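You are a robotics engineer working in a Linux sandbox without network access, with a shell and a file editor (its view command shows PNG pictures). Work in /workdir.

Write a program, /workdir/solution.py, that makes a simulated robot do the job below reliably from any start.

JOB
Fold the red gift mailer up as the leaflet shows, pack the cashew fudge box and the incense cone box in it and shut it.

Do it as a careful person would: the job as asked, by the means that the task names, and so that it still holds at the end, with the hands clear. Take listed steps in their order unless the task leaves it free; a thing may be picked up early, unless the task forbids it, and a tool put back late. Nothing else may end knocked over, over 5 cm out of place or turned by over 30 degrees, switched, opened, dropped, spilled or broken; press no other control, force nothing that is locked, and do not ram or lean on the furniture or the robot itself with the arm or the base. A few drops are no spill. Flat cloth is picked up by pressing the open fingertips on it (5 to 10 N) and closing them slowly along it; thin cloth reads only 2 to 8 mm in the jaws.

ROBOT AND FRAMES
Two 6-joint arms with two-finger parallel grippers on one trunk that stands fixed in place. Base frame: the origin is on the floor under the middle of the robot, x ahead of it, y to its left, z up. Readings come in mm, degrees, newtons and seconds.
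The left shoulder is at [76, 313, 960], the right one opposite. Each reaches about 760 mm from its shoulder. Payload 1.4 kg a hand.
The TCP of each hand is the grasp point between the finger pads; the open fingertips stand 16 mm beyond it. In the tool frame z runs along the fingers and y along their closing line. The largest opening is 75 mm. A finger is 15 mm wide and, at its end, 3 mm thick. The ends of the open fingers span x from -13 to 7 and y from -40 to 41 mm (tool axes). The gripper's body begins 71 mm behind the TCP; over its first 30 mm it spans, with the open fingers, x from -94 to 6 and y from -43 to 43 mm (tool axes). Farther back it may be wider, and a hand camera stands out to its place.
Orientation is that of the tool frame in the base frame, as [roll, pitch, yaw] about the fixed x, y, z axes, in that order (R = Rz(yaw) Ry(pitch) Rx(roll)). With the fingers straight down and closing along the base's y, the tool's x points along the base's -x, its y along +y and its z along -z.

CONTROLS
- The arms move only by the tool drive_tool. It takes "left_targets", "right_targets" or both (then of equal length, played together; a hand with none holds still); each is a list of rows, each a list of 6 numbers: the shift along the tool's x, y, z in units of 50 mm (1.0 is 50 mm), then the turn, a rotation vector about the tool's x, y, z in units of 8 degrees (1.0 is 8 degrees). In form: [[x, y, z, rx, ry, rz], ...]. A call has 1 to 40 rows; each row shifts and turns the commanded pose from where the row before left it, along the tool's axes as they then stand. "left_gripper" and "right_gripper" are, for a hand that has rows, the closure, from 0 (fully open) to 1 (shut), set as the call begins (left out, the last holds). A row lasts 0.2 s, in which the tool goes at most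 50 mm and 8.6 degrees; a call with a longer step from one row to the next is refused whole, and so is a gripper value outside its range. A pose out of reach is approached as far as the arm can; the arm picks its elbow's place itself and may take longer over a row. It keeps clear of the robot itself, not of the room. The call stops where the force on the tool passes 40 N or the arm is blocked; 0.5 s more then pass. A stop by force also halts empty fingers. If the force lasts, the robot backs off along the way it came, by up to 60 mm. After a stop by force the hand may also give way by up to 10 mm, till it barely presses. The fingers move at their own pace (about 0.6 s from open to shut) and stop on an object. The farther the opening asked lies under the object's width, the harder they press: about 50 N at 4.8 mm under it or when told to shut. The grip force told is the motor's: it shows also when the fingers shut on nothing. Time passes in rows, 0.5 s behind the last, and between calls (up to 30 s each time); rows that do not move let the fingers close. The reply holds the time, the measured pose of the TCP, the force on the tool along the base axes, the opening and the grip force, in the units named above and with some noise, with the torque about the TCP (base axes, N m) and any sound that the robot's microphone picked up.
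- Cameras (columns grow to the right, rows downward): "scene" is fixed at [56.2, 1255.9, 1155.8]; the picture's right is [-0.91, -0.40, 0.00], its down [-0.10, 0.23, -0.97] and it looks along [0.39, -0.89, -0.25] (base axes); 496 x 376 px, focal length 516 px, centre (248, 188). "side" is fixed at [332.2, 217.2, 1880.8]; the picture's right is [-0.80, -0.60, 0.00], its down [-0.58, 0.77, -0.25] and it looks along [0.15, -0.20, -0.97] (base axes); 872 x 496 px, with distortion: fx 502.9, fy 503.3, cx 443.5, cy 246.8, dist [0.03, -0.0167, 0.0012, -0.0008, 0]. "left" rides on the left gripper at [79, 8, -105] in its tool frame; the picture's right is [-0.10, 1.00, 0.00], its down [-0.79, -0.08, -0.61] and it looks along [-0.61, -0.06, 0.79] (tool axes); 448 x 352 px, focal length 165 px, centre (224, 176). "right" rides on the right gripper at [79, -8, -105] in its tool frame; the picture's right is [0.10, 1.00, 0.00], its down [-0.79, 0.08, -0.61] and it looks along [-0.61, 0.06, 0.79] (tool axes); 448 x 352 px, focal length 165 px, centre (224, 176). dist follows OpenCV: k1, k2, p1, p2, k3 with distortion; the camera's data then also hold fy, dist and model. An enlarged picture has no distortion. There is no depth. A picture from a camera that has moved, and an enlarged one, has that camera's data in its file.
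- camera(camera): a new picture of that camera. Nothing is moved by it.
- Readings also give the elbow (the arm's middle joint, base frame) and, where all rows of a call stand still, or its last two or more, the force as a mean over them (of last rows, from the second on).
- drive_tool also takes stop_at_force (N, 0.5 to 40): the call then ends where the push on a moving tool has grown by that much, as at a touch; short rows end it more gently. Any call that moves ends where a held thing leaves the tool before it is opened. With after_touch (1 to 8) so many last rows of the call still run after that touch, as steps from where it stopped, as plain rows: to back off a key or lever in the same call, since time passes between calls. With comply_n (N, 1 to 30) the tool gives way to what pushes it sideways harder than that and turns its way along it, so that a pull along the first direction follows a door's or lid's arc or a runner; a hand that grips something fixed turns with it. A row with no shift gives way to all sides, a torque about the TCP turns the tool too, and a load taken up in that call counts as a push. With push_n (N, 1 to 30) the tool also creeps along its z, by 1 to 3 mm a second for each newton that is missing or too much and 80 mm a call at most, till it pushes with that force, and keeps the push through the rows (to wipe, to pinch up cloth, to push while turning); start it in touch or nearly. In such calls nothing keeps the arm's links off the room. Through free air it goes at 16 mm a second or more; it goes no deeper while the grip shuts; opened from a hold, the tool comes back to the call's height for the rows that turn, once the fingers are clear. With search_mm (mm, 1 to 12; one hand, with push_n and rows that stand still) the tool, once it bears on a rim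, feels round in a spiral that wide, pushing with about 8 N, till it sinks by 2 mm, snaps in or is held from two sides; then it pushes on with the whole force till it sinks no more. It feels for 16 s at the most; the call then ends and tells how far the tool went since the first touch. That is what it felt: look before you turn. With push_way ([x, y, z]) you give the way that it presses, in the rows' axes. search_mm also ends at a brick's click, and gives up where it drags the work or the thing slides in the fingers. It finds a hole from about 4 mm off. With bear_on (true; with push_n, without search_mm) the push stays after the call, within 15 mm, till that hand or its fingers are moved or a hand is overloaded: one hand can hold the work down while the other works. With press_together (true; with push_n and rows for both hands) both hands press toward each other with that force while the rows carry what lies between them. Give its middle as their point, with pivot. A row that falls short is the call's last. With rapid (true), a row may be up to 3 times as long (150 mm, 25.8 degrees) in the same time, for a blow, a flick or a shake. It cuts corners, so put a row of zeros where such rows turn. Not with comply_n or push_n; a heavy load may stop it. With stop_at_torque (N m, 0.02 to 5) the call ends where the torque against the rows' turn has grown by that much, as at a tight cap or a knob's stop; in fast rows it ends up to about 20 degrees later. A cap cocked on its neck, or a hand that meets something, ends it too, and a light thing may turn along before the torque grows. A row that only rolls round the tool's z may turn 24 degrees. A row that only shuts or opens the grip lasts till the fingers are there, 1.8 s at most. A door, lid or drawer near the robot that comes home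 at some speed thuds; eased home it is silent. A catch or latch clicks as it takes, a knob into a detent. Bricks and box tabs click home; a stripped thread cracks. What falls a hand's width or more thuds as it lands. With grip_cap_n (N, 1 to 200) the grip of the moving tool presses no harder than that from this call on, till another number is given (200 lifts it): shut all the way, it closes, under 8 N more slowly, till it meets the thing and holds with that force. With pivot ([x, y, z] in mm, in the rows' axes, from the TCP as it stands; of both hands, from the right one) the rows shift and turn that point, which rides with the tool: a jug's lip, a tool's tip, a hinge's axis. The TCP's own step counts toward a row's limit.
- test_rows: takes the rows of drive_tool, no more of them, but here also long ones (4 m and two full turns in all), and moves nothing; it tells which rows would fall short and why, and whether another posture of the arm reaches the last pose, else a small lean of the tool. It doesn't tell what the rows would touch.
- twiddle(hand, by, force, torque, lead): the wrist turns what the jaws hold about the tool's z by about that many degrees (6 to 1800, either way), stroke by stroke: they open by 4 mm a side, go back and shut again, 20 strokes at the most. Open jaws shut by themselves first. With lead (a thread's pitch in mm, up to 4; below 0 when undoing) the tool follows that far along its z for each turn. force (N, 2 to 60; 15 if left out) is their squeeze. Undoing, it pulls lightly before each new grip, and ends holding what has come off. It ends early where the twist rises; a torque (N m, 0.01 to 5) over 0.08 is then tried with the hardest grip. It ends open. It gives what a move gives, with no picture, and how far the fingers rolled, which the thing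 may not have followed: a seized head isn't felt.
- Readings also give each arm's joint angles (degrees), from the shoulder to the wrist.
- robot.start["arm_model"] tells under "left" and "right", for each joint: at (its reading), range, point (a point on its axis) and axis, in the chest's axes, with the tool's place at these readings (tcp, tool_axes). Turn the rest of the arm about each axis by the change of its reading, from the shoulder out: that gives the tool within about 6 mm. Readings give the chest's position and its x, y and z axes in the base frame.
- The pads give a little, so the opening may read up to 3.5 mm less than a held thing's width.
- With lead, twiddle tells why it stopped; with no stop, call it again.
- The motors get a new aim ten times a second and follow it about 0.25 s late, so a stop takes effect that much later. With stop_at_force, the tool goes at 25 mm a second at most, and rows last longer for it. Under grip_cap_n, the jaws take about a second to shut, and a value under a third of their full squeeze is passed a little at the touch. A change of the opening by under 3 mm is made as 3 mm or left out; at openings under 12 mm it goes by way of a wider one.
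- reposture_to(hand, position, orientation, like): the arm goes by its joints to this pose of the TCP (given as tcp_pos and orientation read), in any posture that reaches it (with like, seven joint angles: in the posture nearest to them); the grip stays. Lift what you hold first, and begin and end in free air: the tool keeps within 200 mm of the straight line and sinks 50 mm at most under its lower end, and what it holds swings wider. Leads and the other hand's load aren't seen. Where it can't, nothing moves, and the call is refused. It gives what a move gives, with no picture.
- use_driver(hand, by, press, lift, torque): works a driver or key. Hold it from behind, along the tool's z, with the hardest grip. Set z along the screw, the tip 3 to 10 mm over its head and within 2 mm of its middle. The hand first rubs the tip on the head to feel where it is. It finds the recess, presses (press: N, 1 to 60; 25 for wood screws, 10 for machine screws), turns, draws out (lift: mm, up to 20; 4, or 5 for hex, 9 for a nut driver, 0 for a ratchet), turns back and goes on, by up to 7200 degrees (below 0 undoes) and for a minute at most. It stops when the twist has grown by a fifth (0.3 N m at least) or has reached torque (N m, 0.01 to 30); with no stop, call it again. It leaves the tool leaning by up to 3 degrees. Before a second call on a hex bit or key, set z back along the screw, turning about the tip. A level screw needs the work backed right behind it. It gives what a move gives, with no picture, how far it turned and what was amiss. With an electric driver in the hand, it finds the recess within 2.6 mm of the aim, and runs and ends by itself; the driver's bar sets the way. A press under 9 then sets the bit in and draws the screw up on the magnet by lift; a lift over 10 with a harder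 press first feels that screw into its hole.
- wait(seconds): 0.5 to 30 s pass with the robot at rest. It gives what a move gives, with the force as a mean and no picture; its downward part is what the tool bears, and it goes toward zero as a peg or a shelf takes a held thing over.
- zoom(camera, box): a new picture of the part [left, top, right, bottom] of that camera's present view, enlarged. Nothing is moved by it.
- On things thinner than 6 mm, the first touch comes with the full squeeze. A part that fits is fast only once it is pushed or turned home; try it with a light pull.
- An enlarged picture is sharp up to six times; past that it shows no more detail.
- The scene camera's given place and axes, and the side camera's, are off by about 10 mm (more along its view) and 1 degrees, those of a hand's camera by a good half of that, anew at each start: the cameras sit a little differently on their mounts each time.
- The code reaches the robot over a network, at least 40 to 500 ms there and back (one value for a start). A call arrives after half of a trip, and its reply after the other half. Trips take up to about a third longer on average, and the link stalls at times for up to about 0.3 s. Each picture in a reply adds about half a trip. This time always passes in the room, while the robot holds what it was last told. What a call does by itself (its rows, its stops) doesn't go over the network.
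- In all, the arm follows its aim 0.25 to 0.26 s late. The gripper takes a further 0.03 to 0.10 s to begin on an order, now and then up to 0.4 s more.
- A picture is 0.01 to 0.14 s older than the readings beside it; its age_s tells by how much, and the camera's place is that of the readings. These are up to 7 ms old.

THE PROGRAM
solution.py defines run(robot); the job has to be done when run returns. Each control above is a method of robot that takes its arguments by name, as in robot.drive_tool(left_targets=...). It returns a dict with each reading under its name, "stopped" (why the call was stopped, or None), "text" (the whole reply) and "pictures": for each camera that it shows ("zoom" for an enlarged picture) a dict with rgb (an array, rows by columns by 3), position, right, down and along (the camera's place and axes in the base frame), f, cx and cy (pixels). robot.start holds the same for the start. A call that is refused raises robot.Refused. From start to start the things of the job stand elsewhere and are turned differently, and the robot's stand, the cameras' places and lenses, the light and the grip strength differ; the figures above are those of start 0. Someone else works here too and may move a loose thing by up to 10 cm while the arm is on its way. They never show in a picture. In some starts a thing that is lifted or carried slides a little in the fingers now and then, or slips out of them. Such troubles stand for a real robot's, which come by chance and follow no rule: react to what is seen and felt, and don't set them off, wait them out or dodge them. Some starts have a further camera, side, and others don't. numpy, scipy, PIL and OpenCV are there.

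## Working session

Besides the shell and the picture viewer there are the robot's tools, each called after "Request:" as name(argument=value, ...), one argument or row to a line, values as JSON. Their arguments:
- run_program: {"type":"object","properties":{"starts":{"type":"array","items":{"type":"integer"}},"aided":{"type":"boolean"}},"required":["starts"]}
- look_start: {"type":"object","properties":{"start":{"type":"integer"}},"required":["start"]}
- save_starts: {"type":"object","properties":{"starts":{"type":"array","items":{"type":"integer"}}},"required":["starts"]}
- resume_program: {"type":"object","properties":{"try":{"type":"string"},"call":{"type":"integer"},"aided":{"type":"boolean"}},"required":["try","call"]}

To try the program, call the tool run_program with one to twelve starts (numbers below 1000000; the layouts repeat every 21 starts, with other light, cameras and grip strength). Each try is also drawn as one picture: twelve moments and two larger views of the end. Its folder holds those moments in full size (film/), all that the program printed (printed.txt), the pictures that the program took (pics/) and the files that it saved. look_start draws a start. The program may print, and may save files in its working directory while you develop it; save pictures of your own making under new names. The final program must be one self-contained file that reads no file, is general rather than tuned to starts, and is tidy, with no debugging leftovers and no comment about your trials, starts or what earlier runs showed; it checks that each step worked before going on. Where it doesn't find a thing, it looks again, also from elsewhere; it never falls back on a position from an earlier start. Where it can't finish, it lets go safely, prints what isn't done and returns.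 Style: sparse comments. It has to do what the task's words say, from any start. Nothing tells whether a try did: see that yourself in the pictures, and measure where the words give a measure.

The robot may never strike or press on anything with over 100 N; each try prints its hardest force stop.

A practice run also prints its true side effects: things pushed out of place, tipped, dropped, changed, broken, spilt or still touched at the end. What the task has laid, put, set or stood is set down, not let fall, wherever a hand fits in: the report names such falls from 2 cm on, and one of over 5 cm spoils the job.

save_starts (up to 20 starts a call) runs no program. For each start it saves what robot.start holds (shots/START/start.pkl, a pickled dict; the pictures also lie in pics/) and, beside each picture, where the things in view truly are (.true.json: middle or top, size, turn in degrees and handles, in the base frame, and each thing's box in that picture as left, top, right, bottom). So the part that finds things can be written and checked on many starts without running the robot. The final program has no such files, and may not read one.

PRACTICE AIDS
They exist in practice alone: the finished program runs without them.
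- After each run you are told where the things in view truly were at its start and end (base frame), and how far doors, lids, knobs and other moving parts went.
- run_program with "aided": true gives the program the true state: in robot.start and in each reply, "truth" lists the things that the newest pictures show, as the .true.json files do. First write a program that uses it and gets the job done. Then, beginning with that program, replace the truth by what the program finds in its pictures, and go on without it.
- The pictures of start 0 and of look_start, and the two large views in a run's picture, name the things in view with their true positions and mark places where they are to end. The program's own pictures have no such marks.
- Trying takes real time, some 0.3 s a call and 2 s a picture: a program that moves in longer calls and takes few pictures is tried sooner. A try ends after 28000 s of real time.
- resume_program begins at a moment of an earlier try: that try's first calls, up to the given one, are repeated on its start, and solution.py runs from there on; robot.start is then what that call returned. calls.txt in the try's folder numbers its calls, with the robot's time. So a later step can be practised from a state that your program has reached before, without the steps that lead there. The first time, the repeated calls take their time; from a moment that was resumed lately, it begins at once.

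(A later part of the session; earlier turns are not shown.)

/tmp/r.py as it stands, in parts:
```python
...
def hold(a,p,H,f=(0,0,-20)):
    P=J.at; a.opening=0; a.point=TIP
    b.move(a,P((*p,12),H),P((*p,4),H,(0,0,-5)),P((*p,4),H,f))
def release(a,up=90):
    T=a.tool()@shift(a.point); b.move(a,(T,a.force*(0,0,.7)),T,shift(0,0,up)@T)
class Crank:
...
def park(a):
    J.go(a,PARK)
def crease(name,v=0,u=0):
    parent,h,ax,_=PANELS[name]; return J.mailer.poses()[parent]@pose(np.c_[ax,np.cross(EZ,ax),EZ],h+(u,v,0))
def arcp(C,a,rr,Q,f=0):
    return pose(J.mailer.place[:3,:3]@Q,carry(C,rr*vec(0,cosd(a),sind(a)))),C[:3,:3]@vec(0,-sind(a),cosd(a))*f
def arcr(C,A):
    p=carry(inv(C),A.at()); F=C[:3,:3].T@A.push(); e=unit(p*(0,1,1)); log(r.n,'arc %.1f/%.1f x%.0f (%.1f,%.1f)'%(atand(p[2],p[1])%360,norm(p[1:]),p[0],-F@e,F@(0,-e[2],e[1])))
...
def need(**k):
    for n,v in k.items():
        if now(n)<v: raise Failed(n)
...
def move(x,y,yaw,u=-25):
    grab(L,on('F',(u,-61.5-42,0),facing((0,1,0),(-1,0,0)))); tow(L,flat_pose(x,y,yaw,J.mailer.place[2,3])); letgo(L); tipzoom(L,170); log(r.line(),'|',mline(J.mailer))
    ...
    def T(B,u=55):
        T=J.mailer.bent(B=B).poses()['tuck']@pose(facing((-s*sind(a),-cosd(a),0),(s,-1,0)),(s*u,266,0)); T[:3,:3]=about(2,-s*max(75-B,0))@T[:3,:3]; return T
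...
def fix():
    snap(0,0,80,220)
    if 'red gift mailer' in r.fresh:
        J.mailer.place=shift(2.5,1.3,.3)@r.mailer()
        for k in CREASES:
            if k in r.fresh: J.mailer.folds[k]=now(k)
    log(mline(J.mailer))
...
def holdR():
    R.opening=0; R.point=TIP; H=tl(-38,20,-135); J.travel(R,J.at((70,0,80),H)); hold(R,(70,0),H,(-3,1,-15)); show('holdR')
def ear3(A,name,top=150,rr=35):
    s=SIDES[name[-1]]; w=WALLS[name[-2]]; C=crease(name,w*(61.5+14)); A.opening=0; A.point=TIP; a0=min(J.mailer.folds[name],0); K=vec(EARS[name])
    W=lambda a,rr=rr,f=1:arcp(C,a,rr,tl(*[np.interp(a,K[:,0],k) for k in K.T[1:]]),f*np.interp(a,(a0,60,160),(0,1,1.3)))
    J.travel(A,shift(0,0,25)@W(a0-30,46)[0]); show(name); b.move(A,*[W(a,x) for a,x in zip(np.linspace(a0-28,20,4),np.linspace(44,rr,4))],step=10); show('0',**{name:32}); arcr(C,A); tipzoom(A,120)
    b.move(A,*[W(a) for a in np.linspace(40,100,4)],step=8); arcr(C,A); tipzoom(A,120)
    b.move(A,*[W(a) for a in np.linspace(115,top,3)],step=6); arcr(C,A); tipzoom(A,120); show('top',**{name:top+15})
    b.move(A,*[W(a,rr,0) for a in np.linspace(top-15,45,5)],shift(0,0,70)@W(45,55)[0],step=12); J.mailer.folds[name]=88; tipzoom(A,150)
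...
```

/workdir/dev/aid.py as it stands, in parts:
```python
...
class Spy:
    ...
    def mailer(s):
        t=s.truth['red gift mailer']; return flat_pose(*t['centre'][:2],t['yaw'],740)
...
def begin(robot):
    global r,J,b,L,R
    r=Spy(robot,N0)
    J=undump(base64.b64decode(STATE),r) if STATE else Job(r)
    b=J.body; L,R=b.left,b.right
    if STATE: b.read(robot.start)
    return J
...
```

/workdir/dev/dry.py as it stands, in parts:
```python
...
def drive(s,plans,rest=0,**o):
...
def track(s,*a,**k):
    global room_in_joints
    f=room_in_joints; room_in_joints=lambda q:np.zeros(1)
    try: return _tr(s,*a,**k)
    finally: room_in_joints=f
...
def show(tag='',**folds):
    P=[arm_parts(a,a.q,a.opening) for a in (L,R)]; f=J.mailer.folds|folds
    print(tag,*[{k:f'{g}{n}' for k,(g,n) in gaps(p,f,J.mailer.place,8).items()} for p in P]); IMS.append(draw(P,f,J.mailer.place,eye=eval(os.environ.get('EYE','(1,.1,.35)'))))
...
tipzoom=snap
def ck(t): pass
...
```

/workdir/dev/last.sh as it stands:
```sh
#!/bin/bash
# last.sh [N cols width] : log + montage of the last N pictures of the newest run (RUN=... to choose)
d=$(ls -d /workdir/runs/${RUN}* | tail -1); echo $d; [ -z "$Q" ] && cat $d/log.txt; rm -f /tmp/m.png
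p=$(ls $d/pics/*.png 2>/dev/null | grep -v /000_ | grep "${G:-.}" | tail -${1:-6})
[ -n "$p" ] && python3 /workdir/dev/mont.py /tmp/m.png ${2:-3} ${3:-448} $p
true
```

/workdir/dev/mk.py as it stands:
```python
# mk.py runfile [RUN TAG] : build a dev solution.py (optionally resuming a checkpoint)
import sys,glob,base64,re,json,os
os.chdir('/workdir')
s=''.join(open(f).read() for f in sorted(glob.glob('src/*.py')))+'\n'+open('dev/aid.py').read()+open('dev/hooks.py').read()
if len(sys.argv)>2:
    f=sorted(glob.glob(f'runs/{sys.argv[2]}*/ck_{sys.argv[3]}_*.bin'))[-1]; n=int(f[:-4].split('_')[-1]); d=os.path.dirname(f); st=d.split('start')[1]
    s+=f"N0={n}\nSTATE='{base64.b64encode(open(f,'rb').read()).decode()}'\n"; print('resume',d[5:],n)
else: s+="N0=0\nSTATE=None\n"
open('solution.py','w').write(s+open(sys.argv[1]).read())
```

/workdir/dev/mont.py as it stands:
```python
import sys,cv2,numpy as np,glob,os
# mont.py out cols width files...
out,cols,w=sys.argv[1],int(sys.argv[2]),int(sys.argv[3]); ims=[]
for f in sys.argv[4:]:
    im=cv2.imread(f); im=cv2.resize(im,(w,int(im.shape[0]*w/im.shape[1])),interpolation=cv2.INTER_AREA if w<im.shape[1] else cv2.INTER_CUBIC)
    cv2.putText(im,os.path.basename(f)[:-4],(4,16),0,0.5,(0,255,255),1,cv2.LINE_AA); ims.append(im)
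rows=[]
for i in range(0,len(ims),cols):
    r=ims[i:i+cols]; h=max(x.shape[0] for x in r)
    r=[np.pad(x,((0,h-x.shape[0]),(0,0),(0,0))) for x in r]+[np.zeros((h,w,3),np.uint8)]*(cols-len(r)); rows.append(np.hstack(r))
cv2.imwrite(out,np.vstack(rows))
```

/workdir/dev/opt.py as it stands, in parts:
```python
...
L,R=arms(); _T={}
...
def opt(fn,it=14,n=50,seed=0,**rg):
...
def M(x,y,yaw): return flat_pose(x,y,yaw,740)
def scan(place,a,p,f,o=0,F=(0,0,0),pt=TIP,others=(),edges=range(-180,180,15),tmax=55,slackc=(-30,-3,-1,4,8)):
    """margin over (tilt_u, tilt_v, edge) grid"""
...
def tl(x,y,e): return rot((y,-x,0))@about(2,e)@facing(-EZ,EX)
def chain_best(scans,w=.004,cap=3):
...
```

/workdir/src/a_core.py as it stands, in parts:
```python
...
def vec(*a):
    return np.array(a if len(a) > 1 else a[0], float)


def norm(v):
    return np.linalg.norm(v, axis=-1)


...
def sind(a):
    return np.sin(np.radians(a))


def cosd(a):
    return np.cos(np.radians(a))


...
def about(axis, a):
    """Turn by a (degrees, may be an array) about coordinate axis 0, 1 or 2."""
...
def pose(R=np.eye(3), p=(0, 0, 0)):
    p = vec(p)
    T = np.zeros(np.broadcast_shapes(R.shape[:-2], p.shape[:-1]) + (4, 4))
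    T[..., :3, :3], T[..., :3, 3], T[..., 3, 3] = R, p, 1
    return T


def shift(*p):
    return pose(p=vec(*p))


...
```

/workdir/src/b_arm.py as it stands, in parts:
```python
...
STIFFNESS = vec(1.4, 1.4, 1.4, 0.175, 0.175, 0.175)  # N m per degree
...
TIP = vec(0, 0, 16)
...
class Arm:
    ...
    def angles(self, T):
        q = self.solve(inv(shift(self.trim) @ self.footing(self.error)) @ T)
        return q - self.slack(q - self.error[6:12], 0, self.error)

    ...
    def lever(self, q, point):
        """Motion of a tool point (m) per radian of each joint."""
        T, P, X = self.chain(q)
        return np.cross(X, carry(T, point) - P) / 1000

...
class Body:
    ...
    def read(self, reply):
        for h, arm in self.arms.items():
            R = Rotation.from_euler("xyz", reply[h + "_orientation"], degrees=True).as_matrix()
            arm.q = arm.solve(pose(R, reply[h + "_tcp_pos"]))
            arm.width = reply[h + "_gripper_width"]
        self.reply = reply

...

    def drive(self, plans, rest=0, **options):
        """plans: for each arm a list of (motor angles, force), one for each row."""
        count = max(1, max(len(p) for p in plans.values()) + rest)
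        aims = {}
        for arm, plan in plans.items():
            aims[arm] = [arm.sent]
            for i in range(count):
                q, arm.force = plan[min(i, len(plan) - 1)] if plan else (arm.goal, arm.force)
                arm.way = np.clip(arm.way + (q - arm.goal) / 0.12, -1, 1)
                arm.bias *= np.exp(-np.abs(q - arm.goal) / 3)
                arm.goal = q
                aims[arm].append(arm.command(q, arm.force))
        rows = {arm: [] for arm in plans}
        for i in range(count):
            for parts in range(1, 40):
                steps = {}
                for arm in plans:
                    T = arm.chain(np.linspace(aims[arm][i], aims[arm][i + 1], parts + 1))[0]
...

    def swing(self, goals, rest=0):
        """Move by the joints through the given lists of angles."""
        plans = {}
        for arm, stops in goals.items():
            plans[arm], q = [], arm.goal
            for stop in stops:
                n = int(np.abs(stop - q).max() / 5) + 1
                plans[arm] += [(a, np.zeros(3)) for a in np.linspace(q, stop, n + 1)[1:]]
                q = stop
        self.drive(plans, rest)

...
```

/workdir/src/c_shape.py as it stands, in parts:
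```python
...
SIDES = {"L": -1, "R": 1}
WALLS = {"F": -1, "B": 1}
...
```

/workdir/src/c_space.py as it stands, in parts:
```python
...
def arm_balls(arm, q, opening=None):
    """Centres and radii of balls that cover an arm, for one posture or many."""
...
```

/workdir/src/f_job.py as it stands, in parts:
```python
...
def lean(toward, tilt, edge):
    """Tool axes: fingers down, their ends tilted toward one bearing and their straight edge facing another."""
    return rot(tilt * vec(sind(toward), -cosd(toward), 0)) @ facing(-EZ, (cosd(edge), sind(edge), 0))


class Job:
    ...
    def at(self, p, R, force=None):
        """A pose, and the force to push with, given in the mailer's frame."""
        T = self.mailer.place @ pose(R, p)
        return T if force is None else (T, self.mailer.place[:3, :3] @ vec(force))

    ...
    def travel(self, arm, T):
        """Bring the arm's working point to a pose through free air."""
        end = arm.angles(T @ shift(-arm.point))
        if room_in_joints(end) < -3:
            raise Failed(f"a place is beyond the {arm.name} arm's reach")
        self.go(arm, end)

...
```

```bash
cd /workdir && cat > /tmp/o.py <<'EOF'
exec(open('/workdir/dev/opt.py').read())
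def earpt(name,a,rr,z=15):
    s=SIDES[name[-1]]; w=WALLS[name[-2]]
    return (s*(99.9+rr*cosd(a)), w*(61.5-rr*sind(a)), z)
for pl in ((378,290,-84),(375,290,-90)):
    P=M(*pl); print(pl)
    for name,a0 in (('earBL',-35),('earFL',-25),('earBR',-35),('earFR',-25)):
        hp,H=((70,0,4),tl(-38,20,-135)) if name[-1]=='L' else ((215,0,4),tl(-38,20,-135))
        O=[arm_balls(R,R.angles(P@pose(H,hp)@shift(-TIP)),0)]
        sc=[scan(P,L,earpt(name,a,rr),dict(F=86,B=88)|{name:max(a+12,a0)},others=O) for a,rr in ((a0-28,44),(-20,39),(20,35),(70,35),(110,35),(148,35))]
        print(name,chain_best(sc),flush=True)
EOF
time python3 /tmp/o.py
```

```text
(378, 290, -84)
earBL (20,-5,-105):3 (15,-10,-90):0 (35,-5,-60):3 (35,10,-45):3 (30,20,-30):3 (25,30,-15):3
earFL (10,20,15):9 (10,25,15):4 (15,15,15):3 (15,5,15):4 (15,-5,15):3 (20,-15,15):6
earBR (-15,0,-60):1 (-15,-5,-90):-3 (-20,-5,-150):1 (-15,40,-120):-2 (-15,40,-135):4 (-20,40,-150):2
earFR (10,10,120):4 (10,20,120):4 (10,30,120):3 (-5,-5,-180):-3 (-10,-10,-180):3 (-20,-10,-180):3
(375, 290, -90)
earBL (20,-5,-105):2 (15,-10,-90):-0 (40,5,-75):3 (40,15,-60):7 (35,25,-45):3 (30,35,-30):3
earFL (10,20,15):9 (10,25,15):4 (15,15,15):3 (15,5,15):4 (15,-5,15):3 (20,-15,15):6
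earBR (-15,-5,-60):5 (-10,-10,-75):-1 (-20,-5,-150):1 (-15,40,-120):-2 (-15,40,-135):4 (-20,40,-150):2
earFR (20,0,135):2 (25,15,135):-1 (5,25,120):-3 (-5,-5,-180):-3 (-15,-10,-180):3 (-20,-10,-180):3
real	2m7.564s
user	1m54.694s
sys	0m13.003s
```

```bash
cd /workdir && cat > /tmp/o.py <<'EOF'
import sys
exec(open('/workdir/dev/opt.py').read())
def earpt(name,a,rr,z=15):
    s=SIDES[name[-1]]; w=WALLS[name[-2]]
    return (s*(99.9+rr*cosd(a)), w*(61.5-rr*sind(a)), z)
for pl in eval(sys.argv[1]):
    P=M(*pl)
    for name,a0 in (('earBR',-35),('earFR',-25))+((('earBL',-35),('earFL',-25)) if pl[2]<-91 else ()):
        if name[-1]=='L': A=L; O=[arm_balls(R,R.angles(P@pose(tl(-38,20,-135),(70,0,4))@shift(-TIP)),0)]
        else: A=R; O=[arm_balls(L,L.angles(P@pose(tl(25,10,-90),(-70,-5,4))@shift(-TIP)),0)]
        sc=[scan(P,A,earpt(name,a,rr),dict(F=86,B=88)|{name:max(a+12,a0)},others=O) for a,rr in ((a0-28,44),(-20,39),(20,35),(70,35),(110,35),(148,35))]
        print(pl,name,chain_best(sc),flush=True)
EOF
export OMP_NUM_THREADS=1; python3 /tmp/o.py "[(375,290,-90),(360,290,-88)]" > /tmp/o1 & python3 /tmp/o.py "[(372,290,-96)]" > /tmp/o2; wait; cat /tmp/o1 /tmp/o2
```

```text
(375, 290, -90) earBR (-50,0,-90):-4 (-50,-10,-105):-2 (-40,0,-120):5 (-35,10,-135):3 (-35,25,-135):3 (-30,45,-135):-1
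(375, 290, -90) earFR (-15,20,15):6 (-20,25,15):3 (-30,20,15):3 (-50,5,15):3 (-45,-10,0):3 (-45,-10,0):4
(360, 290, -88) earBR (-50,0,-90):-4 (-50,-10,-105):-2 (-40,0,-120):5 (-35,10,-135):3 (-35,25,-135):3 (-30,45,-150):-0
(360, 290, -88) earFR (-15,20,0):6 (-20,25,0):3 (-30,20,15):3 (-50,5,15):3 (-45,-10,0):3 (-45,-10,0):4
(372, 290, -96) earBR (-50,-10,-90):0 (-45,-15,-90):1 (-40,0,-105):3 (-40,10,-120):3 (-35,25,-135):3 (-30,45,-135):-1
(372, 290, -96) earFR (-15,15,0):5 (-20,25,0):3 (-30,20,15):3 (-50,5,15):3 (-45,-10,0):3 (-40,-10,0):4
(372, 290, -96) earBL (15,-5,-120):5 (10,-10,-105):-1 (40,10,-75):2 (35,20,-60):3 (35,25,-45):3 (30,35,-30):3
(372, 290, -96) earFL (10,20,15):9 (10,25,15):4 (15,15,15):3 (15,5,15):4 (15,-5,15):3 (20,-15,15):6
```

```bash
cd /workdir && cat >> dev/y1.py <<'EOF'
EARS={'earFL':[(-62,8,20,15),(20,15,15,15),(70,15,5,15),(110,15,-5,15),(150,20,-17,15)],
 'earBL':[(-62,20,-5,-110),(-20,24,-5,-95),(20,38,10,-75),(70,35,20,-60),(110,33,25,-42),(150,27,35,-25)],
 'earFR':[(-62,-17,15,0),(-20,-22,22,5),(20,-32,20,15),(70,-47,5,15),(110,-45,-10,0),(150,-41,-10,0)],
 'earBR':[(-62,-50,-10,-90),(-20,-45,-13,-90),(20,-41,0,-105),(70,-40,10,-120),(110,-35,25,-135),(150,-31,42,-138)]}
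def holdL(u=-70):
    L.opening=0; L.point=TIP; H=tl(25,10,-90); J.travel(L,J.at((u,-5,80),H)); hold(L,(u,-5),H,(2,0,-15)); show('holdL')
EOF
cat dev/y1.py > /tmp/r.py; cat >> /tmp/r.py <<'EOF'
def run(robot):
    begin(robot); park(R); move(375,294,-95); fix(); ck('P2'); J.travel(L,J.at((-170,-20,130),tl(10,10,-40))); holdR(); ear3(L,'earBL',148); need(earBL=70); ear3(L,'earFL',143); release(R); fix(); ck('earsL')
    J.travel(R,J.at((170,-20,130),tl(-30,10,-90))); holdL(); ear3(R,'earBR',148); ear3(R,'earFR',143); fix(); ck('ears')
EOF
python3 dev/mk.py /tmp/r.py 057 F; python3 dev/dry.py
```

```text
resume 057_start28 134
holdR {} {'table': '1f0', 'base': '-1f0', 'outerR': '6f0'}
go:931<travel:924<ear3:1237<run:1248 room -1 l4 | arms 69 cam BEAM | table 12 plate
earBL {} {'table': '1f0', 'base': '-1f0', 'outerR': '6f0'}
ear3:1237<run:1248 room 1 l4 | arms 69 cam BEAM | table 12 plate
0 {'earBL': '-1f0'} {'table': '1f0', 'base': '-1f0', 'outerR': '6f0'}
top {'earBL': '3f0', 'wingL': '4plate'} {'table': '1f0', 'base': '-1f0', 'outerR': '6f0'}
earFL {} {'table': '1f0', 'base': '-1f0', 'outerR': '6f0'}
0 {'earFL': '-1f0'} {'table': '1f0', 'base': '-1f0', 'outerR': '6f0'}
top {'earFL': '3f0'} {'table': '1f0', 'base': '-1f0', 'outerR': '6f0'}
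holdL {'table': '2f0', 'base': '-1f0', 'B': '-3f2', 'lid': '-12plate', 'earFL': '-9f2', 'earBL': '-8f2', 'wingL': '-12plate'} {}
earBR {'table': '2f0', 'base': '-1f0', 'B': '-3f2', 'lid': '-12plate', 'earFL': '-9f2', 'earBL': '-8f2', 'wingL': '-12plate'} {'earBR': '5f1'}
0 {'table': '2f0', 'base': '-1f0', 'B': '-3f2', 'lid': '-12plate', 'earFL': '-9f2', 'earBL': '-8f2', 'wingL': '-12plate'} {'earBR': '-1f0'}
top {'table': '2f0', 'base': '-1f0', 'B': '-3f2', 'lid': '-12plate', 'earFL': '-9f2', 'earBL': '-8f2', 'wingL': '-12plate'} {'earBR': '3f0', 'wingR': '1plate'}
earFR {'table': '2f0', 'base': '-1f0', 'B': '-3f2', 'lid': '-12plate', 'earFL': '-9f2', 'earBL': '-8f2', 'wingL': '-12plate'} {}
0 {'table': '2f0', 'base': '-1f0', 'B': '-3f2', 'lid': '-12plate', 'earFL': '-9f2', 'earBL': '-8f2', 'wingL': '-12plate'} {'earFR': '2f0'}
top {'table': '2f0', 'base': '-1f0', 'B': '-3f2', 'lid': '-12plate', 'earFL': '-9f2', 'earBL': '-8f2', 'wingL': '-12plate'} {'earFR': '3f0', 'tuck': '-1j5'}
dry ok
```

```bash
cd /workdir && cat > /tmp/o.py <<'EOF'
exec(open('/workdir/dev/opt.py').read())
P=M(373,292,-95); f=dict(F=86,B=88,earFL=90,earBL=90)
def earpt(name,a,rr,z=15):
    s=SIDES[name[-1]]; w=WALLS[name[-2]]
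    return (s*(99.9+rr*cosd(a)), w*(61.5-rr*sind(a)), z)
K=[('earBR',148,(-31,42,-138)),('earFR',148,(-41,-10,0)),('earFR',-60,(-17,15,0)),('earFR',20,(-32,20,15))]
def fn(u,v,x,y,e): return P,[(f,[(L,(u,v,4),tl(x,y,e),0,(0,0,-15)),(R,earpt(n,a,35),tl(*k),0,(0,0,0))]) for n,a,k in K]
for e in ((-60,60),(120,240),(60,120)): opt(fn,it=8,n=30,u=(-85,-20),v=(-35,35),x=(-10,35),y=(-20,30),e=e)
EOF
python3 /tmp/o.py
```

```text
u=-85 v=14 x=29 y=11 e=-3 | 3rcard10:-5 0lcard7.5:-3 1lcard7.5:-3 2lcard7.5:-3 3lcard7.5:-3 0rcard13:-1
u=-47 v=24 x=28 y=25 e=198 | 3rcard10:-5 0rcard13:-1 1gap:2 0lcard38:3 1lcard38:3 2lcard38:3
u=-85 v=29 x=35 y=-17 e=60 | 0lcard10:-5 1lcard10:-5 2lcard10:-5 3lcard10:-5 3rcard10:-5 0lJ6:-4
```

```bash
cd /workdir && cat >> dev/y1.py <<'EOF'
def holdL(u=-52):
    L.opening=0; L.point=TIP; H=tl(25,20,195); J.travel(L,J.at((u,15,90),H)); hold(L,(u,15),H,(2,0,-15)); show('holdL')
EOF
cat dev/y1.py > /tmp/r.py; cat >> /tmp/r.py <<'EOF'
def run(robot):
    begin(robot); park(R); move(375,294,-95); fix(); ck('P2'); J.travel(L,J.at((-170,-20,130),tl(10,10,-40))); holdR(); ear3(L,'earBL',148); need(earBL=70); ear3(L,'earFL',143); release(R); fix(); ck('earsL')
    J.travel(R,J.at((170,-20,130),tl(-30,10,-90))); holdL(); ear3(R,'earBR',148); ear3(R,'earFR',143); fix(); ck('ears')
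EOF
python3 dev/mk.py /tmp/r.py 057 F; python3 dev/dry.py | cut -c1-200 | tail -8
```

```text
resume 057_start28 134
holdL {'table': '0f0', 'base': '-2f0', 'F': '6plate', 'lid': '0j5', 'tuck': '5j5', 'wingL': '-5j5'} {}
earBR {'table': '0f0', 'base': '-2f0', 'F': '6plate', 'lid': '0j5', 'tuck': '5j5', 'wingL': '-5j5'} {'earBR': '5f1'}
0 {'table': '0f0', 'base': '-2f0', 'F': '6plate', 'lid': '0j5', 'tuck': '5j5', 'wingL': '-5j5'} {'earBR': '-1f0'}
top {'table': '0f0', 'base': '-2f0', 'F': '6plate', 'lid': '0j5', 'tuck': '5j5', 'wingL': '-5j5'} {'earBR': '3f0', 'wingR': '1plate'}
earFR {'table': '0f0', 'base': '-2f0', 'F': '6plate', 'lid': '0j5', 'tuck': '5j5', 'wingL': '-5j5'} {}
0 {'table': '0f0', 'base': '-2f0', 'F': '6plate', 'lid': '0j5', 'tuck': '5j5', 'wingL': '-5j5'} {'earFR': '2f0'}
top {'table': '0f0', 'base': '-2f0', 'F': '6plate', 'lid': '0j5', 'tuck': '5j5', 'wingL': '-5j5'} {'earFR': '3f0', 'tuck': '-1j5'}
dry ok
```

Request:
resume_program(
  try="057_start28",
  call=134,
  aided=true,
)

```text
start 28: the program ran to its end; ended at 442 s after 54 calls; force stops 0; side effects: gift box is still touched; picture: runs/058_start28/film.png
truly, at the start (base frame, mm): red gift mailer middle [498.0, 224.0, 741.0], turned -60.0 degrees; cashew fudge box middle [391.0, -28.0, 753.0], turned 169.0 degrees; red gift mailer inside top [502.0, 226.0, 743.0], turned -60.0 degrees; incense cone box middle [376.0, -120.0, 752.0], turned 174.0 degrees; red gift mailer left front ear middle [355.0, 288.0, 741.0], turned to -0.0 degrees (shut 90.0, open 0.0); red gift mailer front wall middle [418.0, 177.0, 741.0], turned to 0.0 degrees (shut 90.0, open 0.0); red gift mailer left outer wall middle [431.0, 341.0, 741.0], turned to 0.0 degrees (shut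 90.0, open 0.0); red gift mailer left wall top middle [413.0, 371.0, 741.0], turned to 0.0 degrees (shut 90.0, open 0.0); red gift mailer left inner wall middle [396.0, 400.0, 741.0], turned to 0.0 degrees (shut 90.0, open 0.0); red gift mailer left back ear middle [514.0, 380.0, 741.0], turned to 0.0 degrees (shut 90.0, open 0.0); red gift mailer right front ear middle [483.0, 67.0, 741.0], turned to -0.0 degrees (shut 90.0, open 0.0); red gift mailer back wall middle [579.0, 270.0, 741.0], turned to -0.0 degrees (shut 90.0, open 0.0); red gift mailer right outer wall middle [566.0, 107.0, 741.0], turned to 0.0 degrees (shut 90.0, open 0.0); red gift mailer right wall top middle [583.0, 77.0, 741.0], turned to 0.0 degrees (shut 90.0, open 0.0); gold gift tray middle [384.0, -72.0, 746.0], turned 171.0 degrees; red gift mailer left lid wing middle [601.0, 416.0, 741.0], turned to 0.0 degrees (shut 90.0, open 0.0)
truly, at the end (base frame, mm): red gift mailer middle [389.0, 295.0, 741.0], turned -103.0 degrees; cashew fudge box middle [391.0, -28.0, 753.0], turned 169.0 degrees; red gift mailer inside top [393.0, 294.0, 743.0], turned -103.0 degrees; incense cone box middle [376.0, -120.0, 752.0], turned 174.0 degrees; red gift mailer left back ear middle [452.0, 389.0, 776.0], turned to 78.0 degrees (shut 90.0, open 0.0); red gift mailer right front ear middle [325.0, 200.0, 776.0], turned to 75.8 degrees (shut 90.0, open 0.0); red gift mailer back wall middle [454.0, 280.0, 773.0], turned to 80.9 degrees (shut 90.0, open 0.0); red gift mailer left outer wall middle [419.0, 427.0, 741.0], turned to 0.0 degrees (shut 90.0, open 0.0); red gift mailer front wall middle [323.0, 310.0, 772.0], turned to 78.5 degrees (shut 90.0, open 0.0); red gift mailer right outer wall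 middle [359.0, 164.0, 742.0], turned to 0.1 degrees (shut 90.0, open 0.0); red gift mailer right back ear middle [405.0, 182.0, 776.0], turned to 74.9 degrees (shut 90.0, open 0.0); red gift mailer right wall top middle [352.0, 130.0, 742.0], turned to -0.0 degrees (shut 90.0, open 0.0); red gift mailer left front ear middle [353.0, 434.0, 771.0], turned to 2.7 degrees (shut 90.0, open 0.0); red gift mailer right inner wall middle [344.0, 96.0, 742.0], turned to -0.0 degrees (shut 90.0, open 0.0); red gift mailer left wall top middle [427.0, 461.0, 742.0], turned to 0.2 degrees (shut 90.0, open 0.0); red gift mailer right lid wing middle [442.0, 165.0, 864.0], turned to 0.0 degrees (shut 90.0, open 0.0)
truly, parts that move: red gift mailer left front ear turns from 90 (shut) to 0 (open) degrees: -0 at the start, -28.7 to 18.1 on the way, 2.7 at the end; red gift mailer front wall turns from 90 (shut) to 0 (open) degrees: 0 at the start, 0 to 149.3 on the way, 78.5 at the end; red gift mailer left outer wall turns from 90 (shut) to 0 (open) degrees: 0 at the start, 0 to 0 on the way, 0 at the end; red gift mailer left wall top turns from 90 (shut) to 0 (open) degrees: 0 at the start, 0 to 0.2 on the way, 0.2 at the end; red gift mailer left inner wall turns from 90 (shut) to 0 (open) degrees: 0 at the start, 0 to 0 on the way, -0 at the end; red gift mailer left back ear turns from 90 (shut) to 0 (open) degrees: 0 at the start, -35 to 151.8 on the way, 78 at the end; red gift mailer right front ear turns from 90 (shut) to 0 (open) degrees: -0 at the start, -28.7 to 148.6 on the way, 75.8 at the end; red gift mailer back wall turns from 90 (shut) to 0 (open) degrees: -0 at the start, -0 to 93 on the way, 80.9 at the end
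```

```bash
cd /workdir && G=zoom dev/last.sh 20 5 300
```

```text
/workdir/runs/058_start28
138 grab 2.6
142 tip F=85.7 B=88.9 lid=0.6 tuck=1.4 earFL=-11.8 earFR=-11.8 earBL=-34.9
M[370, 289, 742] -95 t0 F=86 B=89 tuck=1 earFL=-12 earFR=-12 earBL=-35 | [375.  294.  740.3] -95.0 F=87 B=91 earFL=-12 earBL=-35 earFR=-12 earBR=-35
143 snap F=86 B=89 lid=1 tuck=1 earFL=-12 earFR=-12 earBL=-35
[372.5 290.3 740.3] -95.0 F=86 B=89 earFL=-12 earBL=-35 earFR=-12 earBR=-35
== ck P2 143 32s
148 arc 23.4/41.1 x-0 (1.4,0.4)
149 tip F=85.7 B=91.1 earFL=-11.8 earFR=-11.8 earBL=38.8 earBR=-34.9
150 arc 104.1/43.3 x1 (0.9,0.7)
151 tip F=85.7 B=90.5 earFL=-11.8 earFR=-11.8 earBL=117.9 earBR=-34.9
152 arc 143.9/40.8 x1 (1.3,2.3)
153 tip F=85.7 B=85.3 earFL=-11.8 earFR=-11.8 earBL=151.8 earBR=-34.9
155 tip F=85.6 B=82.8 earFL=-11.8 earFR=-11.8 earBL=78.1 earBR=-34.9
157 arc 17.7/37.0 x-3 (0.7,1.5)
158 tip F=88.7 B=82.8 earFL=17.9 earFR=-11.8 earBL=78.1 earBR=-34.9
159 arc 60.0/34.0 x0 (1.7,6.7)
160 tip F=111.2 B=82.8 earFL=2.8 earFR=-11.8 earBL=78.0 earBR=-34.9
161 arc 164.0/30.1 x-2 (-0.5,-2.0)
162 tip F=106.9 B=82.8 earFL=2.7 earFR=-11.8 earBL=78.0 earBR=-34.9
164 tip F=87.3 B=82.7 earFL=2.7 earFR=-11.8 earBL=78.0 earBR=-34.9
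166 snap F=87 B=83 lid=0 earFL=3 earFR=-12 earBL=78 earBR=-35
[391.5 296.3 740.3] -103.0 F=87 B=83 earFL=3 earBL=78 earFR=-12 earBR=-35
== ck earsL 166 113s
171 arc 27.7/41.2 x5 (1.8,0.3)
172 tip F=87.3 B=82.6 earFL=2.7 earFR=-11.8 earBL=78.0 earBR=36.0
173 arc 96.6/39.8 x3 (1.3,3.1)
174 tip F=87.3 B=82.6 earFL=2.7 earFR=-11.8 earBL=78.0 earBR=104.8
175 arc 142.3/36.2 x1 (0.8,0.4)
176 tip F=87.3 B=81.9 earFL=2.7 earFR=-11.8 earBL=78.0 earBR=146.8
178 tip F=87.3 B=80.9 earFL=2.7 earFR=-11.8 earBL=78.0 earBR=74.9
180 arc 14.7/43.4 x-5 (1.2,1.1)
181 tip F=87.3 B=80.9 lid=0.5 earFL=2.7 earFR=15.5 earBL=78.0 earBR=74.9
182 arc 103.7/41.5 x6 (1.3,-0.7)
183 tip F=83.6 B=80.9 earFL=2.7 earFR=112.2 earBL=78.0 earBR=74.9
184 arc 147.0/37.5 x5 (0.8,0.6)
185 tip F=78.5 B=80.9 lid=0.5 earFL=2.7 earFR=148.5 earBL=78.0 earBR=74.9
187 tip F=78.5 B=80.9 earFL=2.7 earFR=75.8 earBL=78.0 earBR=74.9
188 snap F=78 B=81 earFL=3 earFR=76 earBL=78 earBR=75
[391.5 296.3 740.3] -103.0 F=78 B=81 earFL=3 earBL=78 earFR=76 earBR=75
== ck ears 188 182s
```

View /tmp/m.png

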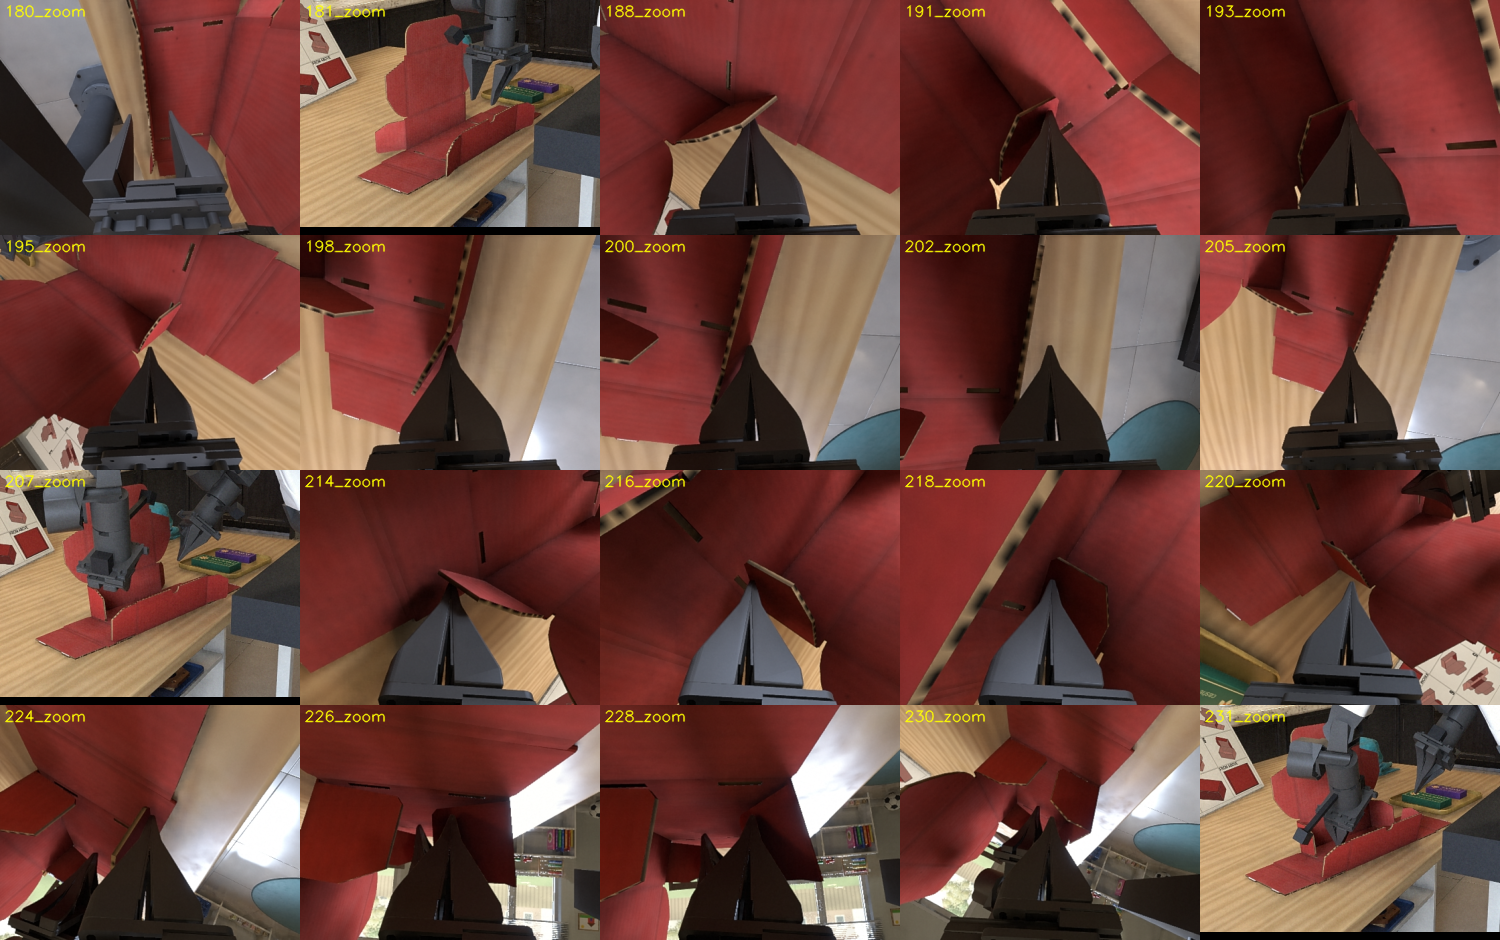

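```bash
cd /workdir; cat > /tmp/o.py <<'EOF'
import sys
exec(open('/workdir/dev/opt.py').read())
def earpt(name,a,rr,z=15):
    s=SIDES[name[-1]]; w=WALLS[name[-2]]
    return (s*(99.9+rr*cosd(a)), w*(61.5-rr*sind(a)), z)
P=M(373,292,-95)
for name in sys.argv[1:]:
    a0=-35
    if name[-1]=='L': A=L; O=[arm_balls(R,R.angles(P@pose(tl(-38,20,-135),(70,0,4))@shift(-TIP)),0)]
    else: A=R; O=[arm_balls(L,L.angles(P@pose(tl(25,20,195),(-52,15,4))@shift(-TIP)),0)]
    sc=[scan(P,A,earpt(name,a,rr,z),dict(F=88,B=88)|{name:max(a+9,a0)},others=O,slackc=(-30,0,3,8,10)) for a,rr,z in ((a0-28,46,24),(-20,42,20),(20,40,20),(70,40,20),(110,40,16),(155,40,12))]
    print(name,chain_best(sc),flush=True)
EOF
export OMP_NUM_THREADS=1; python3 /tmp/o.py earFL earBL > /tmp/o1 & python3 /tmp/o.py earFR earBR > /tmp/o2; wait; cat /tmp/o1 /tmp/o2
```

```text
earFL (10,25,15):7 (10,30,15):3 (20,25,0):2 (30,10,0):3 (30,-5,0):3 (25,-20,0):3
earBL (15,-5,-120):3 (5,-15,-120):-3 (40,5,-75):-2 (40,15,-60):4 (35,25,-45):3 (30,40,-30):3
earFR (-10,20,0):4 (-5,25,0):0 (-35,30,0):2 (-50,15,-45):3 (-50,15,-60):4 (-50,0,-90):-1
earBR (-50,-10,-105):-4 (-45,-15,-90):-5 (-50,-15,-45):3 (-50,10,0):-1 (-45,15,15):2 (-45,20,30):-1
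```

```bash
cd /workdir && python3 - <<'EOF'
s=open('src/b_arm.py').read()
s=s.replace("""    def drive(self, plans, rest=0, **options):""","""    def drive(self, plans, rest=0, fade=3, **options):""")
s=s.replace("arm.bias *= np.exp(-np.abs(q - arm.goal) / 3)","arm.bias *= np.exp(-np.abs(q - arm.goal) / fade)")
s=s.replace('''    def swing(self, goals''','''    def follow(self, arm, *way, most=3.0, step=8.0):
        """Move from stop to stop, adding up to the force most for what the arm has trailed so far."""
        for stop in way:
            self.drive({arm: self.track(arm, [stop], step)}, fade=25)
            arm.bias += 0.6 * (arm.goal - arm.q)
            limit = most * norm(arm.lever(arm.q, arm.point)) / STIFFNESS + 0.3
            arm.bias = np.clip(arm.bias, -limit, limit)

    def swing(self, goals''')
open('src/b_arm.py','w').write(s)
EOF
cat >> dev/y1.py <<'EOF'
EARS={'earFL':[(-62,10,25,15),(-20,12,30,12),(20,20,27,3),(70,30,10,0),(110,30,-7,0),(155,23,-23,0)],
 'earBL':[(-62,20,-5,-110),(-20,22,-8,-100),(20,38,3,-75),(70,38,16,-60),(110,34,26,-43),(155,28,39,-28)],
 'earFR':[(-62,-14,20,0),(-20,-17,26,0),(20,-35,30,0),(70,-48,15,-25),(110,-48,3,-45),(155,-46,-8,-55)],
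 'earBR':[(-62,-50,-10,-90),(-20,-45,-13,-90),(20,-41,0,-105),(70,-40,10,-120),(110,-35,25,-135),(155,-31,42,-138)]}
def ear3(A,name,top=158,rr=40):
    s=SIDES[name[-1]]; w=WALLS[name[-2]]; C=crease(name,w*61.5); A.opening=0; A.point=TIP; a0=J.mailer.folds[name]; K=vec(EARS[name])
    W=lambda a,rr=rr,f=1,z=None:arcp(crease(name,w*(61.5+(z or np.interp(a,(60,top),(21,10))))),a,rr,tl(*[np.interp(a,K[:,0],k) for k in K.T[1:]]),f*np.clip((a-a0)/50,0,1))
    J.travel(A,shift(0,0,20)@W(a0-30,47)[0]); show(name); an=np.arange(top,a0-25,-20.)[::-1]
    for a in an:
        b.follow(A,W(a)); arcr(C,A)
        if int(top-a) in(0,60,140): tipzoom(A,120); show(a,**{name:a+8})
    b.move(A,*[W(a,rr,0,10) for a in np.linspace(top-15,50,5)],shift(0,0,70)@W(45,55)[0],step=12); J.mailer.folds[name]=88; tipzoom(A,150)
EOF
cat dev/y1.py > /tmp/r.py; cat >> /tmp/r.py <<'EOF'
def run(robot):
    begin(robot); J.travel(L,J.at((-170,-20,130),tl(10,10,-40))); holdR(); ear3(L,'earBL'); need(earBL=70); ear3(L,'earFL'); release(R); fix(); ck('earsL'); need(earFL=70)
    J.travel(R,J.at((170,-20,130),tl(-30,10,-90))); holdL(); ear3(R,'earBR'); ear3(R,'earFR'); fix(); ck('ears')
EOF
python3 dev/mk.py /tmp/r.py 058 P2; python3 dev/dry.py | grep -v "^[0-9e]" | cut -c1-200 | tail -12
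```

```text
resume 058_start28 143
holdR {} {'table': '1f0', 'base': '-1f0', 'outerR': '6f0'}
go:939<travel:932<ear3:1264<run:1270 room 0 l4 | arms 66 cam BEAM | table 12 plate
follow:333<ear3:1266<run:1270 room 1 l4 | arms 66 cam BEAM | table 12 plate
follow:333<ear3:1266<run:1270 room 0 l4 | arms 66 cam BEAM | table 12 plate
follow:333<ear3:1266<run:1270 room 1 l4 | arms 66 cam BEAM | table 12 plate
holdL {'table': '0f0', 'base': '-2f0', 'F': '7plate', 'lid': '2j5', 'tuck': '6j5', 'wingL': '-1j5'} {}
go:939<travel:932<ear3:1264<run:1271 room 13 r4 | arms 16 motor BEAM | table 34 f2
follow:333<ear3:1266<run:1271 room 51 r3 | arms 13 motor BEAM | table 34 f2
follow:333<ear3:1266<run:1271 room 62 r3 | arms 16 motor BEAM | table 34 f2
dry ok
```

Request:
resume_program(
  try="058_start28",
  call=143,
  aided=true,
)

```text
start 28: the program crashed; ended at 403 s after 38 calls; force stops 0; side effects: none; picture: runs/059_start28/film.png
truly, at the start (base frame, mm): red gift mailer middle [498.0, 224.0, 741.0], turned -60.0 degrees; cashew fudge box middle [391.0, -28.0, 753.0], turned 169.0 degrees; red gift mailer inside top [502.0, 226.0, 743.0], turned -60.0 degrees; incense cone box middle [376.0, -120.0, 752.0], turned 174.0 degrees; red gift mailer left front ear middle [355.0, 288.0, 741.0], turned to -0.0 degrees (shut 90.0, open 0.0); red gift mailer front wall middle [418.0, 177.0, 741.0], turned to 0.0 degrees (shut 90.0, open 0.0); red gift mailer left outer wall middle [431.0, 341.0, 741.0], turned to 0.0 degrees (shut 90.0, open 0.0); red gift mailer left wall top middle [413.0, 371.0, 741.0], turned to 0.0 degrees (shut 90.0, open 0.0); red gift mailer left inner wall middle [396.0, 400.0, 741.0], turned to 0.0 degrees (shut 90.0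, open 0.0); red gift mailer left back ear middle [514.0, 380.0, 741.0], turned to 0.0 degrees (shut 90.0, open 0.0); red gift mailer right front ear middle [483.0, 67.0, 741.0], turned to -0.0 degrees (shut 90.0, open 0.0); red gift mailer back wall middle [579.0, 270.0, 741.0], turned to -0.0 degrees (shut 90.0, open 0.0); red gift mailer right outer wall middle [566.0, 107.0, 741.0], turned to 0.0 degrees (shut 90.0, open 0.0); red gift mailer right wall top middle [583.0, 77.0, 741.0], turned to 0.0 degrees (shut 90.0, open 0.0); gold gift tray middle [384.0, -72.0, 746.0], turned 171.0 degrees; red gift mailer left lid wing middle [601.0, 416.0, 741.0], turned to 0.0 degrees (shut 90.0, open 0.0)
truly, at the end (base frame, mm): red gift mailer middle [393.0, 296.0, 741.0], turned -104.0 degrees; cashew fudge box middle [391.0, -28.0, 753.0], turned 169.0 degrees; red gift mailer inside top [397.0, 295.0, 743.0], turned -104.0 degrees; incense cone box middle [376.0, -120.0, 752.0], turned 174.0 degrees; red gift mailer left front ear middle [363.0, 435.0, 772.0], turned to 2.3 degrees (shut 90.0, open 0.0); red gift mailer right lid wing middle [434.0, 167.0, 865.0], turned to 0.0 degrees (shut 90.0, open 0.0); red gift mailer right front ear middle [296.0, 189.0, 771.0], turned to -11.8 degrees (shut 90.0, open 0.0); red gift mailer right outer wall middle [361.0, 165.0, 742.0], turned to 0.2 degrees (shut 90.0, open 0.0); red gift mailer right back ear middle [441.0, 158.0, 770.0], turned to -34.9 degrees (shut 90.0, open 0.0); red gift mailer lid middle [462.0, 279.0, 864.0], turned to 0.6 degrees (shut 90.0, open 0.0); red gift mailer front wall middle [332.0, 311.0, 773.0], turned to 87.3 degrees (shut 90.0, open 0.0); red gift mailer right wall top middle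 [353.0, 131.0, 742.0], turned to -0.0 degrees (shut 90.0, open 0.0); red gift mailer left outer wall middle [425.0, 427.0, 742.0], turned to 0.0 degrees (shut 90.0, open 0.0); red gift mailer left back ear middle [453.0, 387.0, 774.0], turned to 84.6 degrees (shut 90.0, open 0.0); red gift mailer back wall middle [455.0, 281.0, 773.0], turned to 85.3 degrees (shut 90.0, open 0.0); red gift mailer left wall top middle [433.0, 461.0, 742.0], turned to 0.9 degrees (shut 90.0, open 0.0)
truly, parts that move: red gift mailer left front ear turns from 90 (shut) to 0 (open) degrees: -0 at the start, -11.8 to 15.5 on the way, 2.3 at the end; red gift mailer front wall turns from 90 (shut) to 0 (open) degrees: 0 at the start, 0 to 116.5 on the way, 87.3 at the end; red gift mailer left outer wall turns from 90 (shut) to 0 (open) degrees: 0 at the start, -1 to 0 on the way, 0 at the end; red gift mailer left wall top turns from 90 (shut) to 0 (open) degrees: 0 at the start, 0 to 0.9 on the way, 0.9 at the end; red gift mailer left inner wall turns from 90 (shut) to 0 (open) degrees: 0 at the start, 0 to 0 on the way, 0 at the end; red gift mailer left back ear turns from 90 (shut) to 0 (open) degrees: 0 at the start, -34.9 to 164.7 on the way, 84.6 at the end; red gift mailer right front ear turns from 90 (shut) to 0 (open) degrees: -0 at the start, -11.8 to -0 on the way, -11.8 at the end; red gift mailer back wall turns from 90 (shut) to 0 (open) degrees: -0 at the start, -0 to 91.3 on the way, 85.3 at the end
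Traceback (most recent call last):
  File "solution.py", line 1270, in run
    begin(robot); J.travel(L,J.at((-170,-20,130),tl(10,10,-40))); holdR(); ear3(L,'earBL'); need(earBL=70); ear3(L,'earFL'); release(R); fix(); ck('earsL'); need(earFL=70)
                                                                                                                                                             ~~~~^^^^^^^^^^
  File "solution.py", line 1121, in need
    if now(n)<v: raise Failed(n)
                 ^^^^^^^^^^^^^^^
<run_path>.Failed: earFL
```

```bash
cd /workdir && G=zoom dev/last.sh 18 6 250 | sed 's/ear//g' | tr '\n' '|' | sed 's/|\([0-9]* tip\)/ \1/g; s/|[0-9]* arc//g' | tr '|' '\n'
```

```text
/workdir/runs/059_start28 320.1/38.2 x21 (-1.2,-0.2) 341.3/40.3 x20 (-0.7,-0.4) 7.5/40.2 x18 (0.3,0.2) 24.5/43.2 x19 (0.7,0.4) 152 tip F=85.7 B=91.3 wingL=0.6 FL=-11.8 BL=40.1 BR=-34.9 47.3/42.1 x23 (1.1,0.4) 65.7/43.0 x22 (1.4,0.1) 85.3/44.0 x19 (1.2,0.4) 101.1/41.0 x17 (1.1,1.0) 157 tip F=85.6 B=89.4 wingL=0.6 FL=-11.8 BL=119.3 BR=-34.9 118.6/45.9 x16 (2.0,1.9) 135.4/44.8 x12 (1.6,3.1) 157.2/39.2 x11 (-0.2,3.3) 161 tip F=85.6 B=85.8 lid=0.6 wingL=0.6 FL=-11.8 BL=164.7 BR=-34.9 163 tip F=85.6 B=85.6 wingL=0.6 FL=-11.8 BL=84.7 BR=-34.9 335.4/40.8 x-24 (0.9,0.9) 356.1/42.9 x-21 (1.5,1.8) 16.1/41.3 x-21 (1.0,1.8) 168 tip F=89.8 B=85.6 FL=15.4 BL=84.6 BR=-34.9 36.9/44.0 x-22 (1.2,3.2) 56.1/37.5 x-23 (0.2,3.6) 81.5/34.7 x-22 (-1.4,2.6) 103.1/36.5 x-19 (-1.6,1.9) 173 tip F=105.9 B=85.3 FL=2.2 BL=84.6 BR=-34.9 topL=0.9 119.6/39.4 x-16 (-1.4,1.9) 141.9/39.6 x-14 (-1.2,1.0) 159.6/38.6 x-12 (-1.9,1.8) 177 tip F=115.2 B=85.3 lid=0.6 FL=3.4 BL=84.6 BR=-34.9 topL=0.9 179 tip F=87.3 B=85.3 wingL=0.6 FL=2.3 BL=84.6 BR=-34.9 topL=0.9
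181 snap F=87 B=85 lid=1 FL=2 FR=-12 BL=85 BR=-35 topL=1
[395.5 297.3 740.3] -104.0 F=87 B=85 FL=2 BL=85 FR=-12 BR=-35
== ck sL 181 107s
```

```bash
cd /workdir; cat > /tmp/o.py <<'EOF'
import sys
exec(open('/workdir/dev/opt.py').read())
f=dict(F=88,B=88,earFR=88,earBR=88,outerR=40); g=f|dict(earFL=88,earBL=88)
def earpt(name,a,rr,z=15):
    s=SIDES[name[-1]]; w=WALLS[name[-2]]
    return (s*(99.9+rr*cosd(a)), w*(61.5-rr*sind(a)), z)
K=[('earBL',155,(28,39,-28)),('earBL',-62,(20,-5,-110)),('earBL',-20,(22,-8,-100)),('earBL',20,(38,3,-75)),('earFL',155,(23,-23,0)),('earFL',-62,(10,25,15))]
def Qc(t,c=0,y=0): return about(2,-90)@about(2,-y)@lean(90,t,0)@about(1,c)
def fn(X,Y,A,u,v,x,y,e):
    H=(R,(u,v,4),tl(x,y,e),0,(0,0,-20))
    return M(X,Y,A),[(f,[H,(L,earpt(n,a,40),tl(*k),0,(0,0,0))]) for n,a,k in K]+[(g,[H,(L,(-235,0,z),Qc(*q),75,(5,0,0),(-5,37.5,16))]) for z,q in ((1,(4.5,0,6)),(12,(46,-20,-10)),(45,(52,-25,-3)))]+[(g,[H,(L,(-60,-12,67),lean(90,26,-90),56,(0,0,-5),(0,-28,16))])]
opt(fn,it=10,n=30,X=(370,440),Y=(180,215),A=(-95,-65),u=(0,30),v=(-30,30),x=(-45,0),y=(-20,30),e=eval(sys.argv[1]))
EOF
export OMP_NUM_THREADS=1; python3 /tmp/o.py "(-200,-110)" > /tmp/o1 & python3 /tmp/o.py "(-60,40)" > /tmp/o2; wait; cat /tmp/o1 /tmp/o2
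```

```text
X=398 Y=202 A=-94 u=29 v=-23 x=-16 y=12 e=-110 | 4lcard38:-9 4gap:-8 0lcard13:-4 0rcard14:-4 1rcard14:-4 2rcard14:-4
X=400 Y=210 A=-90 u=3 v=-24 x=-45 y=11 e=-57 | 4lcard38:-11 4gap:-8 0lcard13:-4 0rcard14:-4 1rcard14:-4 2rcard14:-4
```

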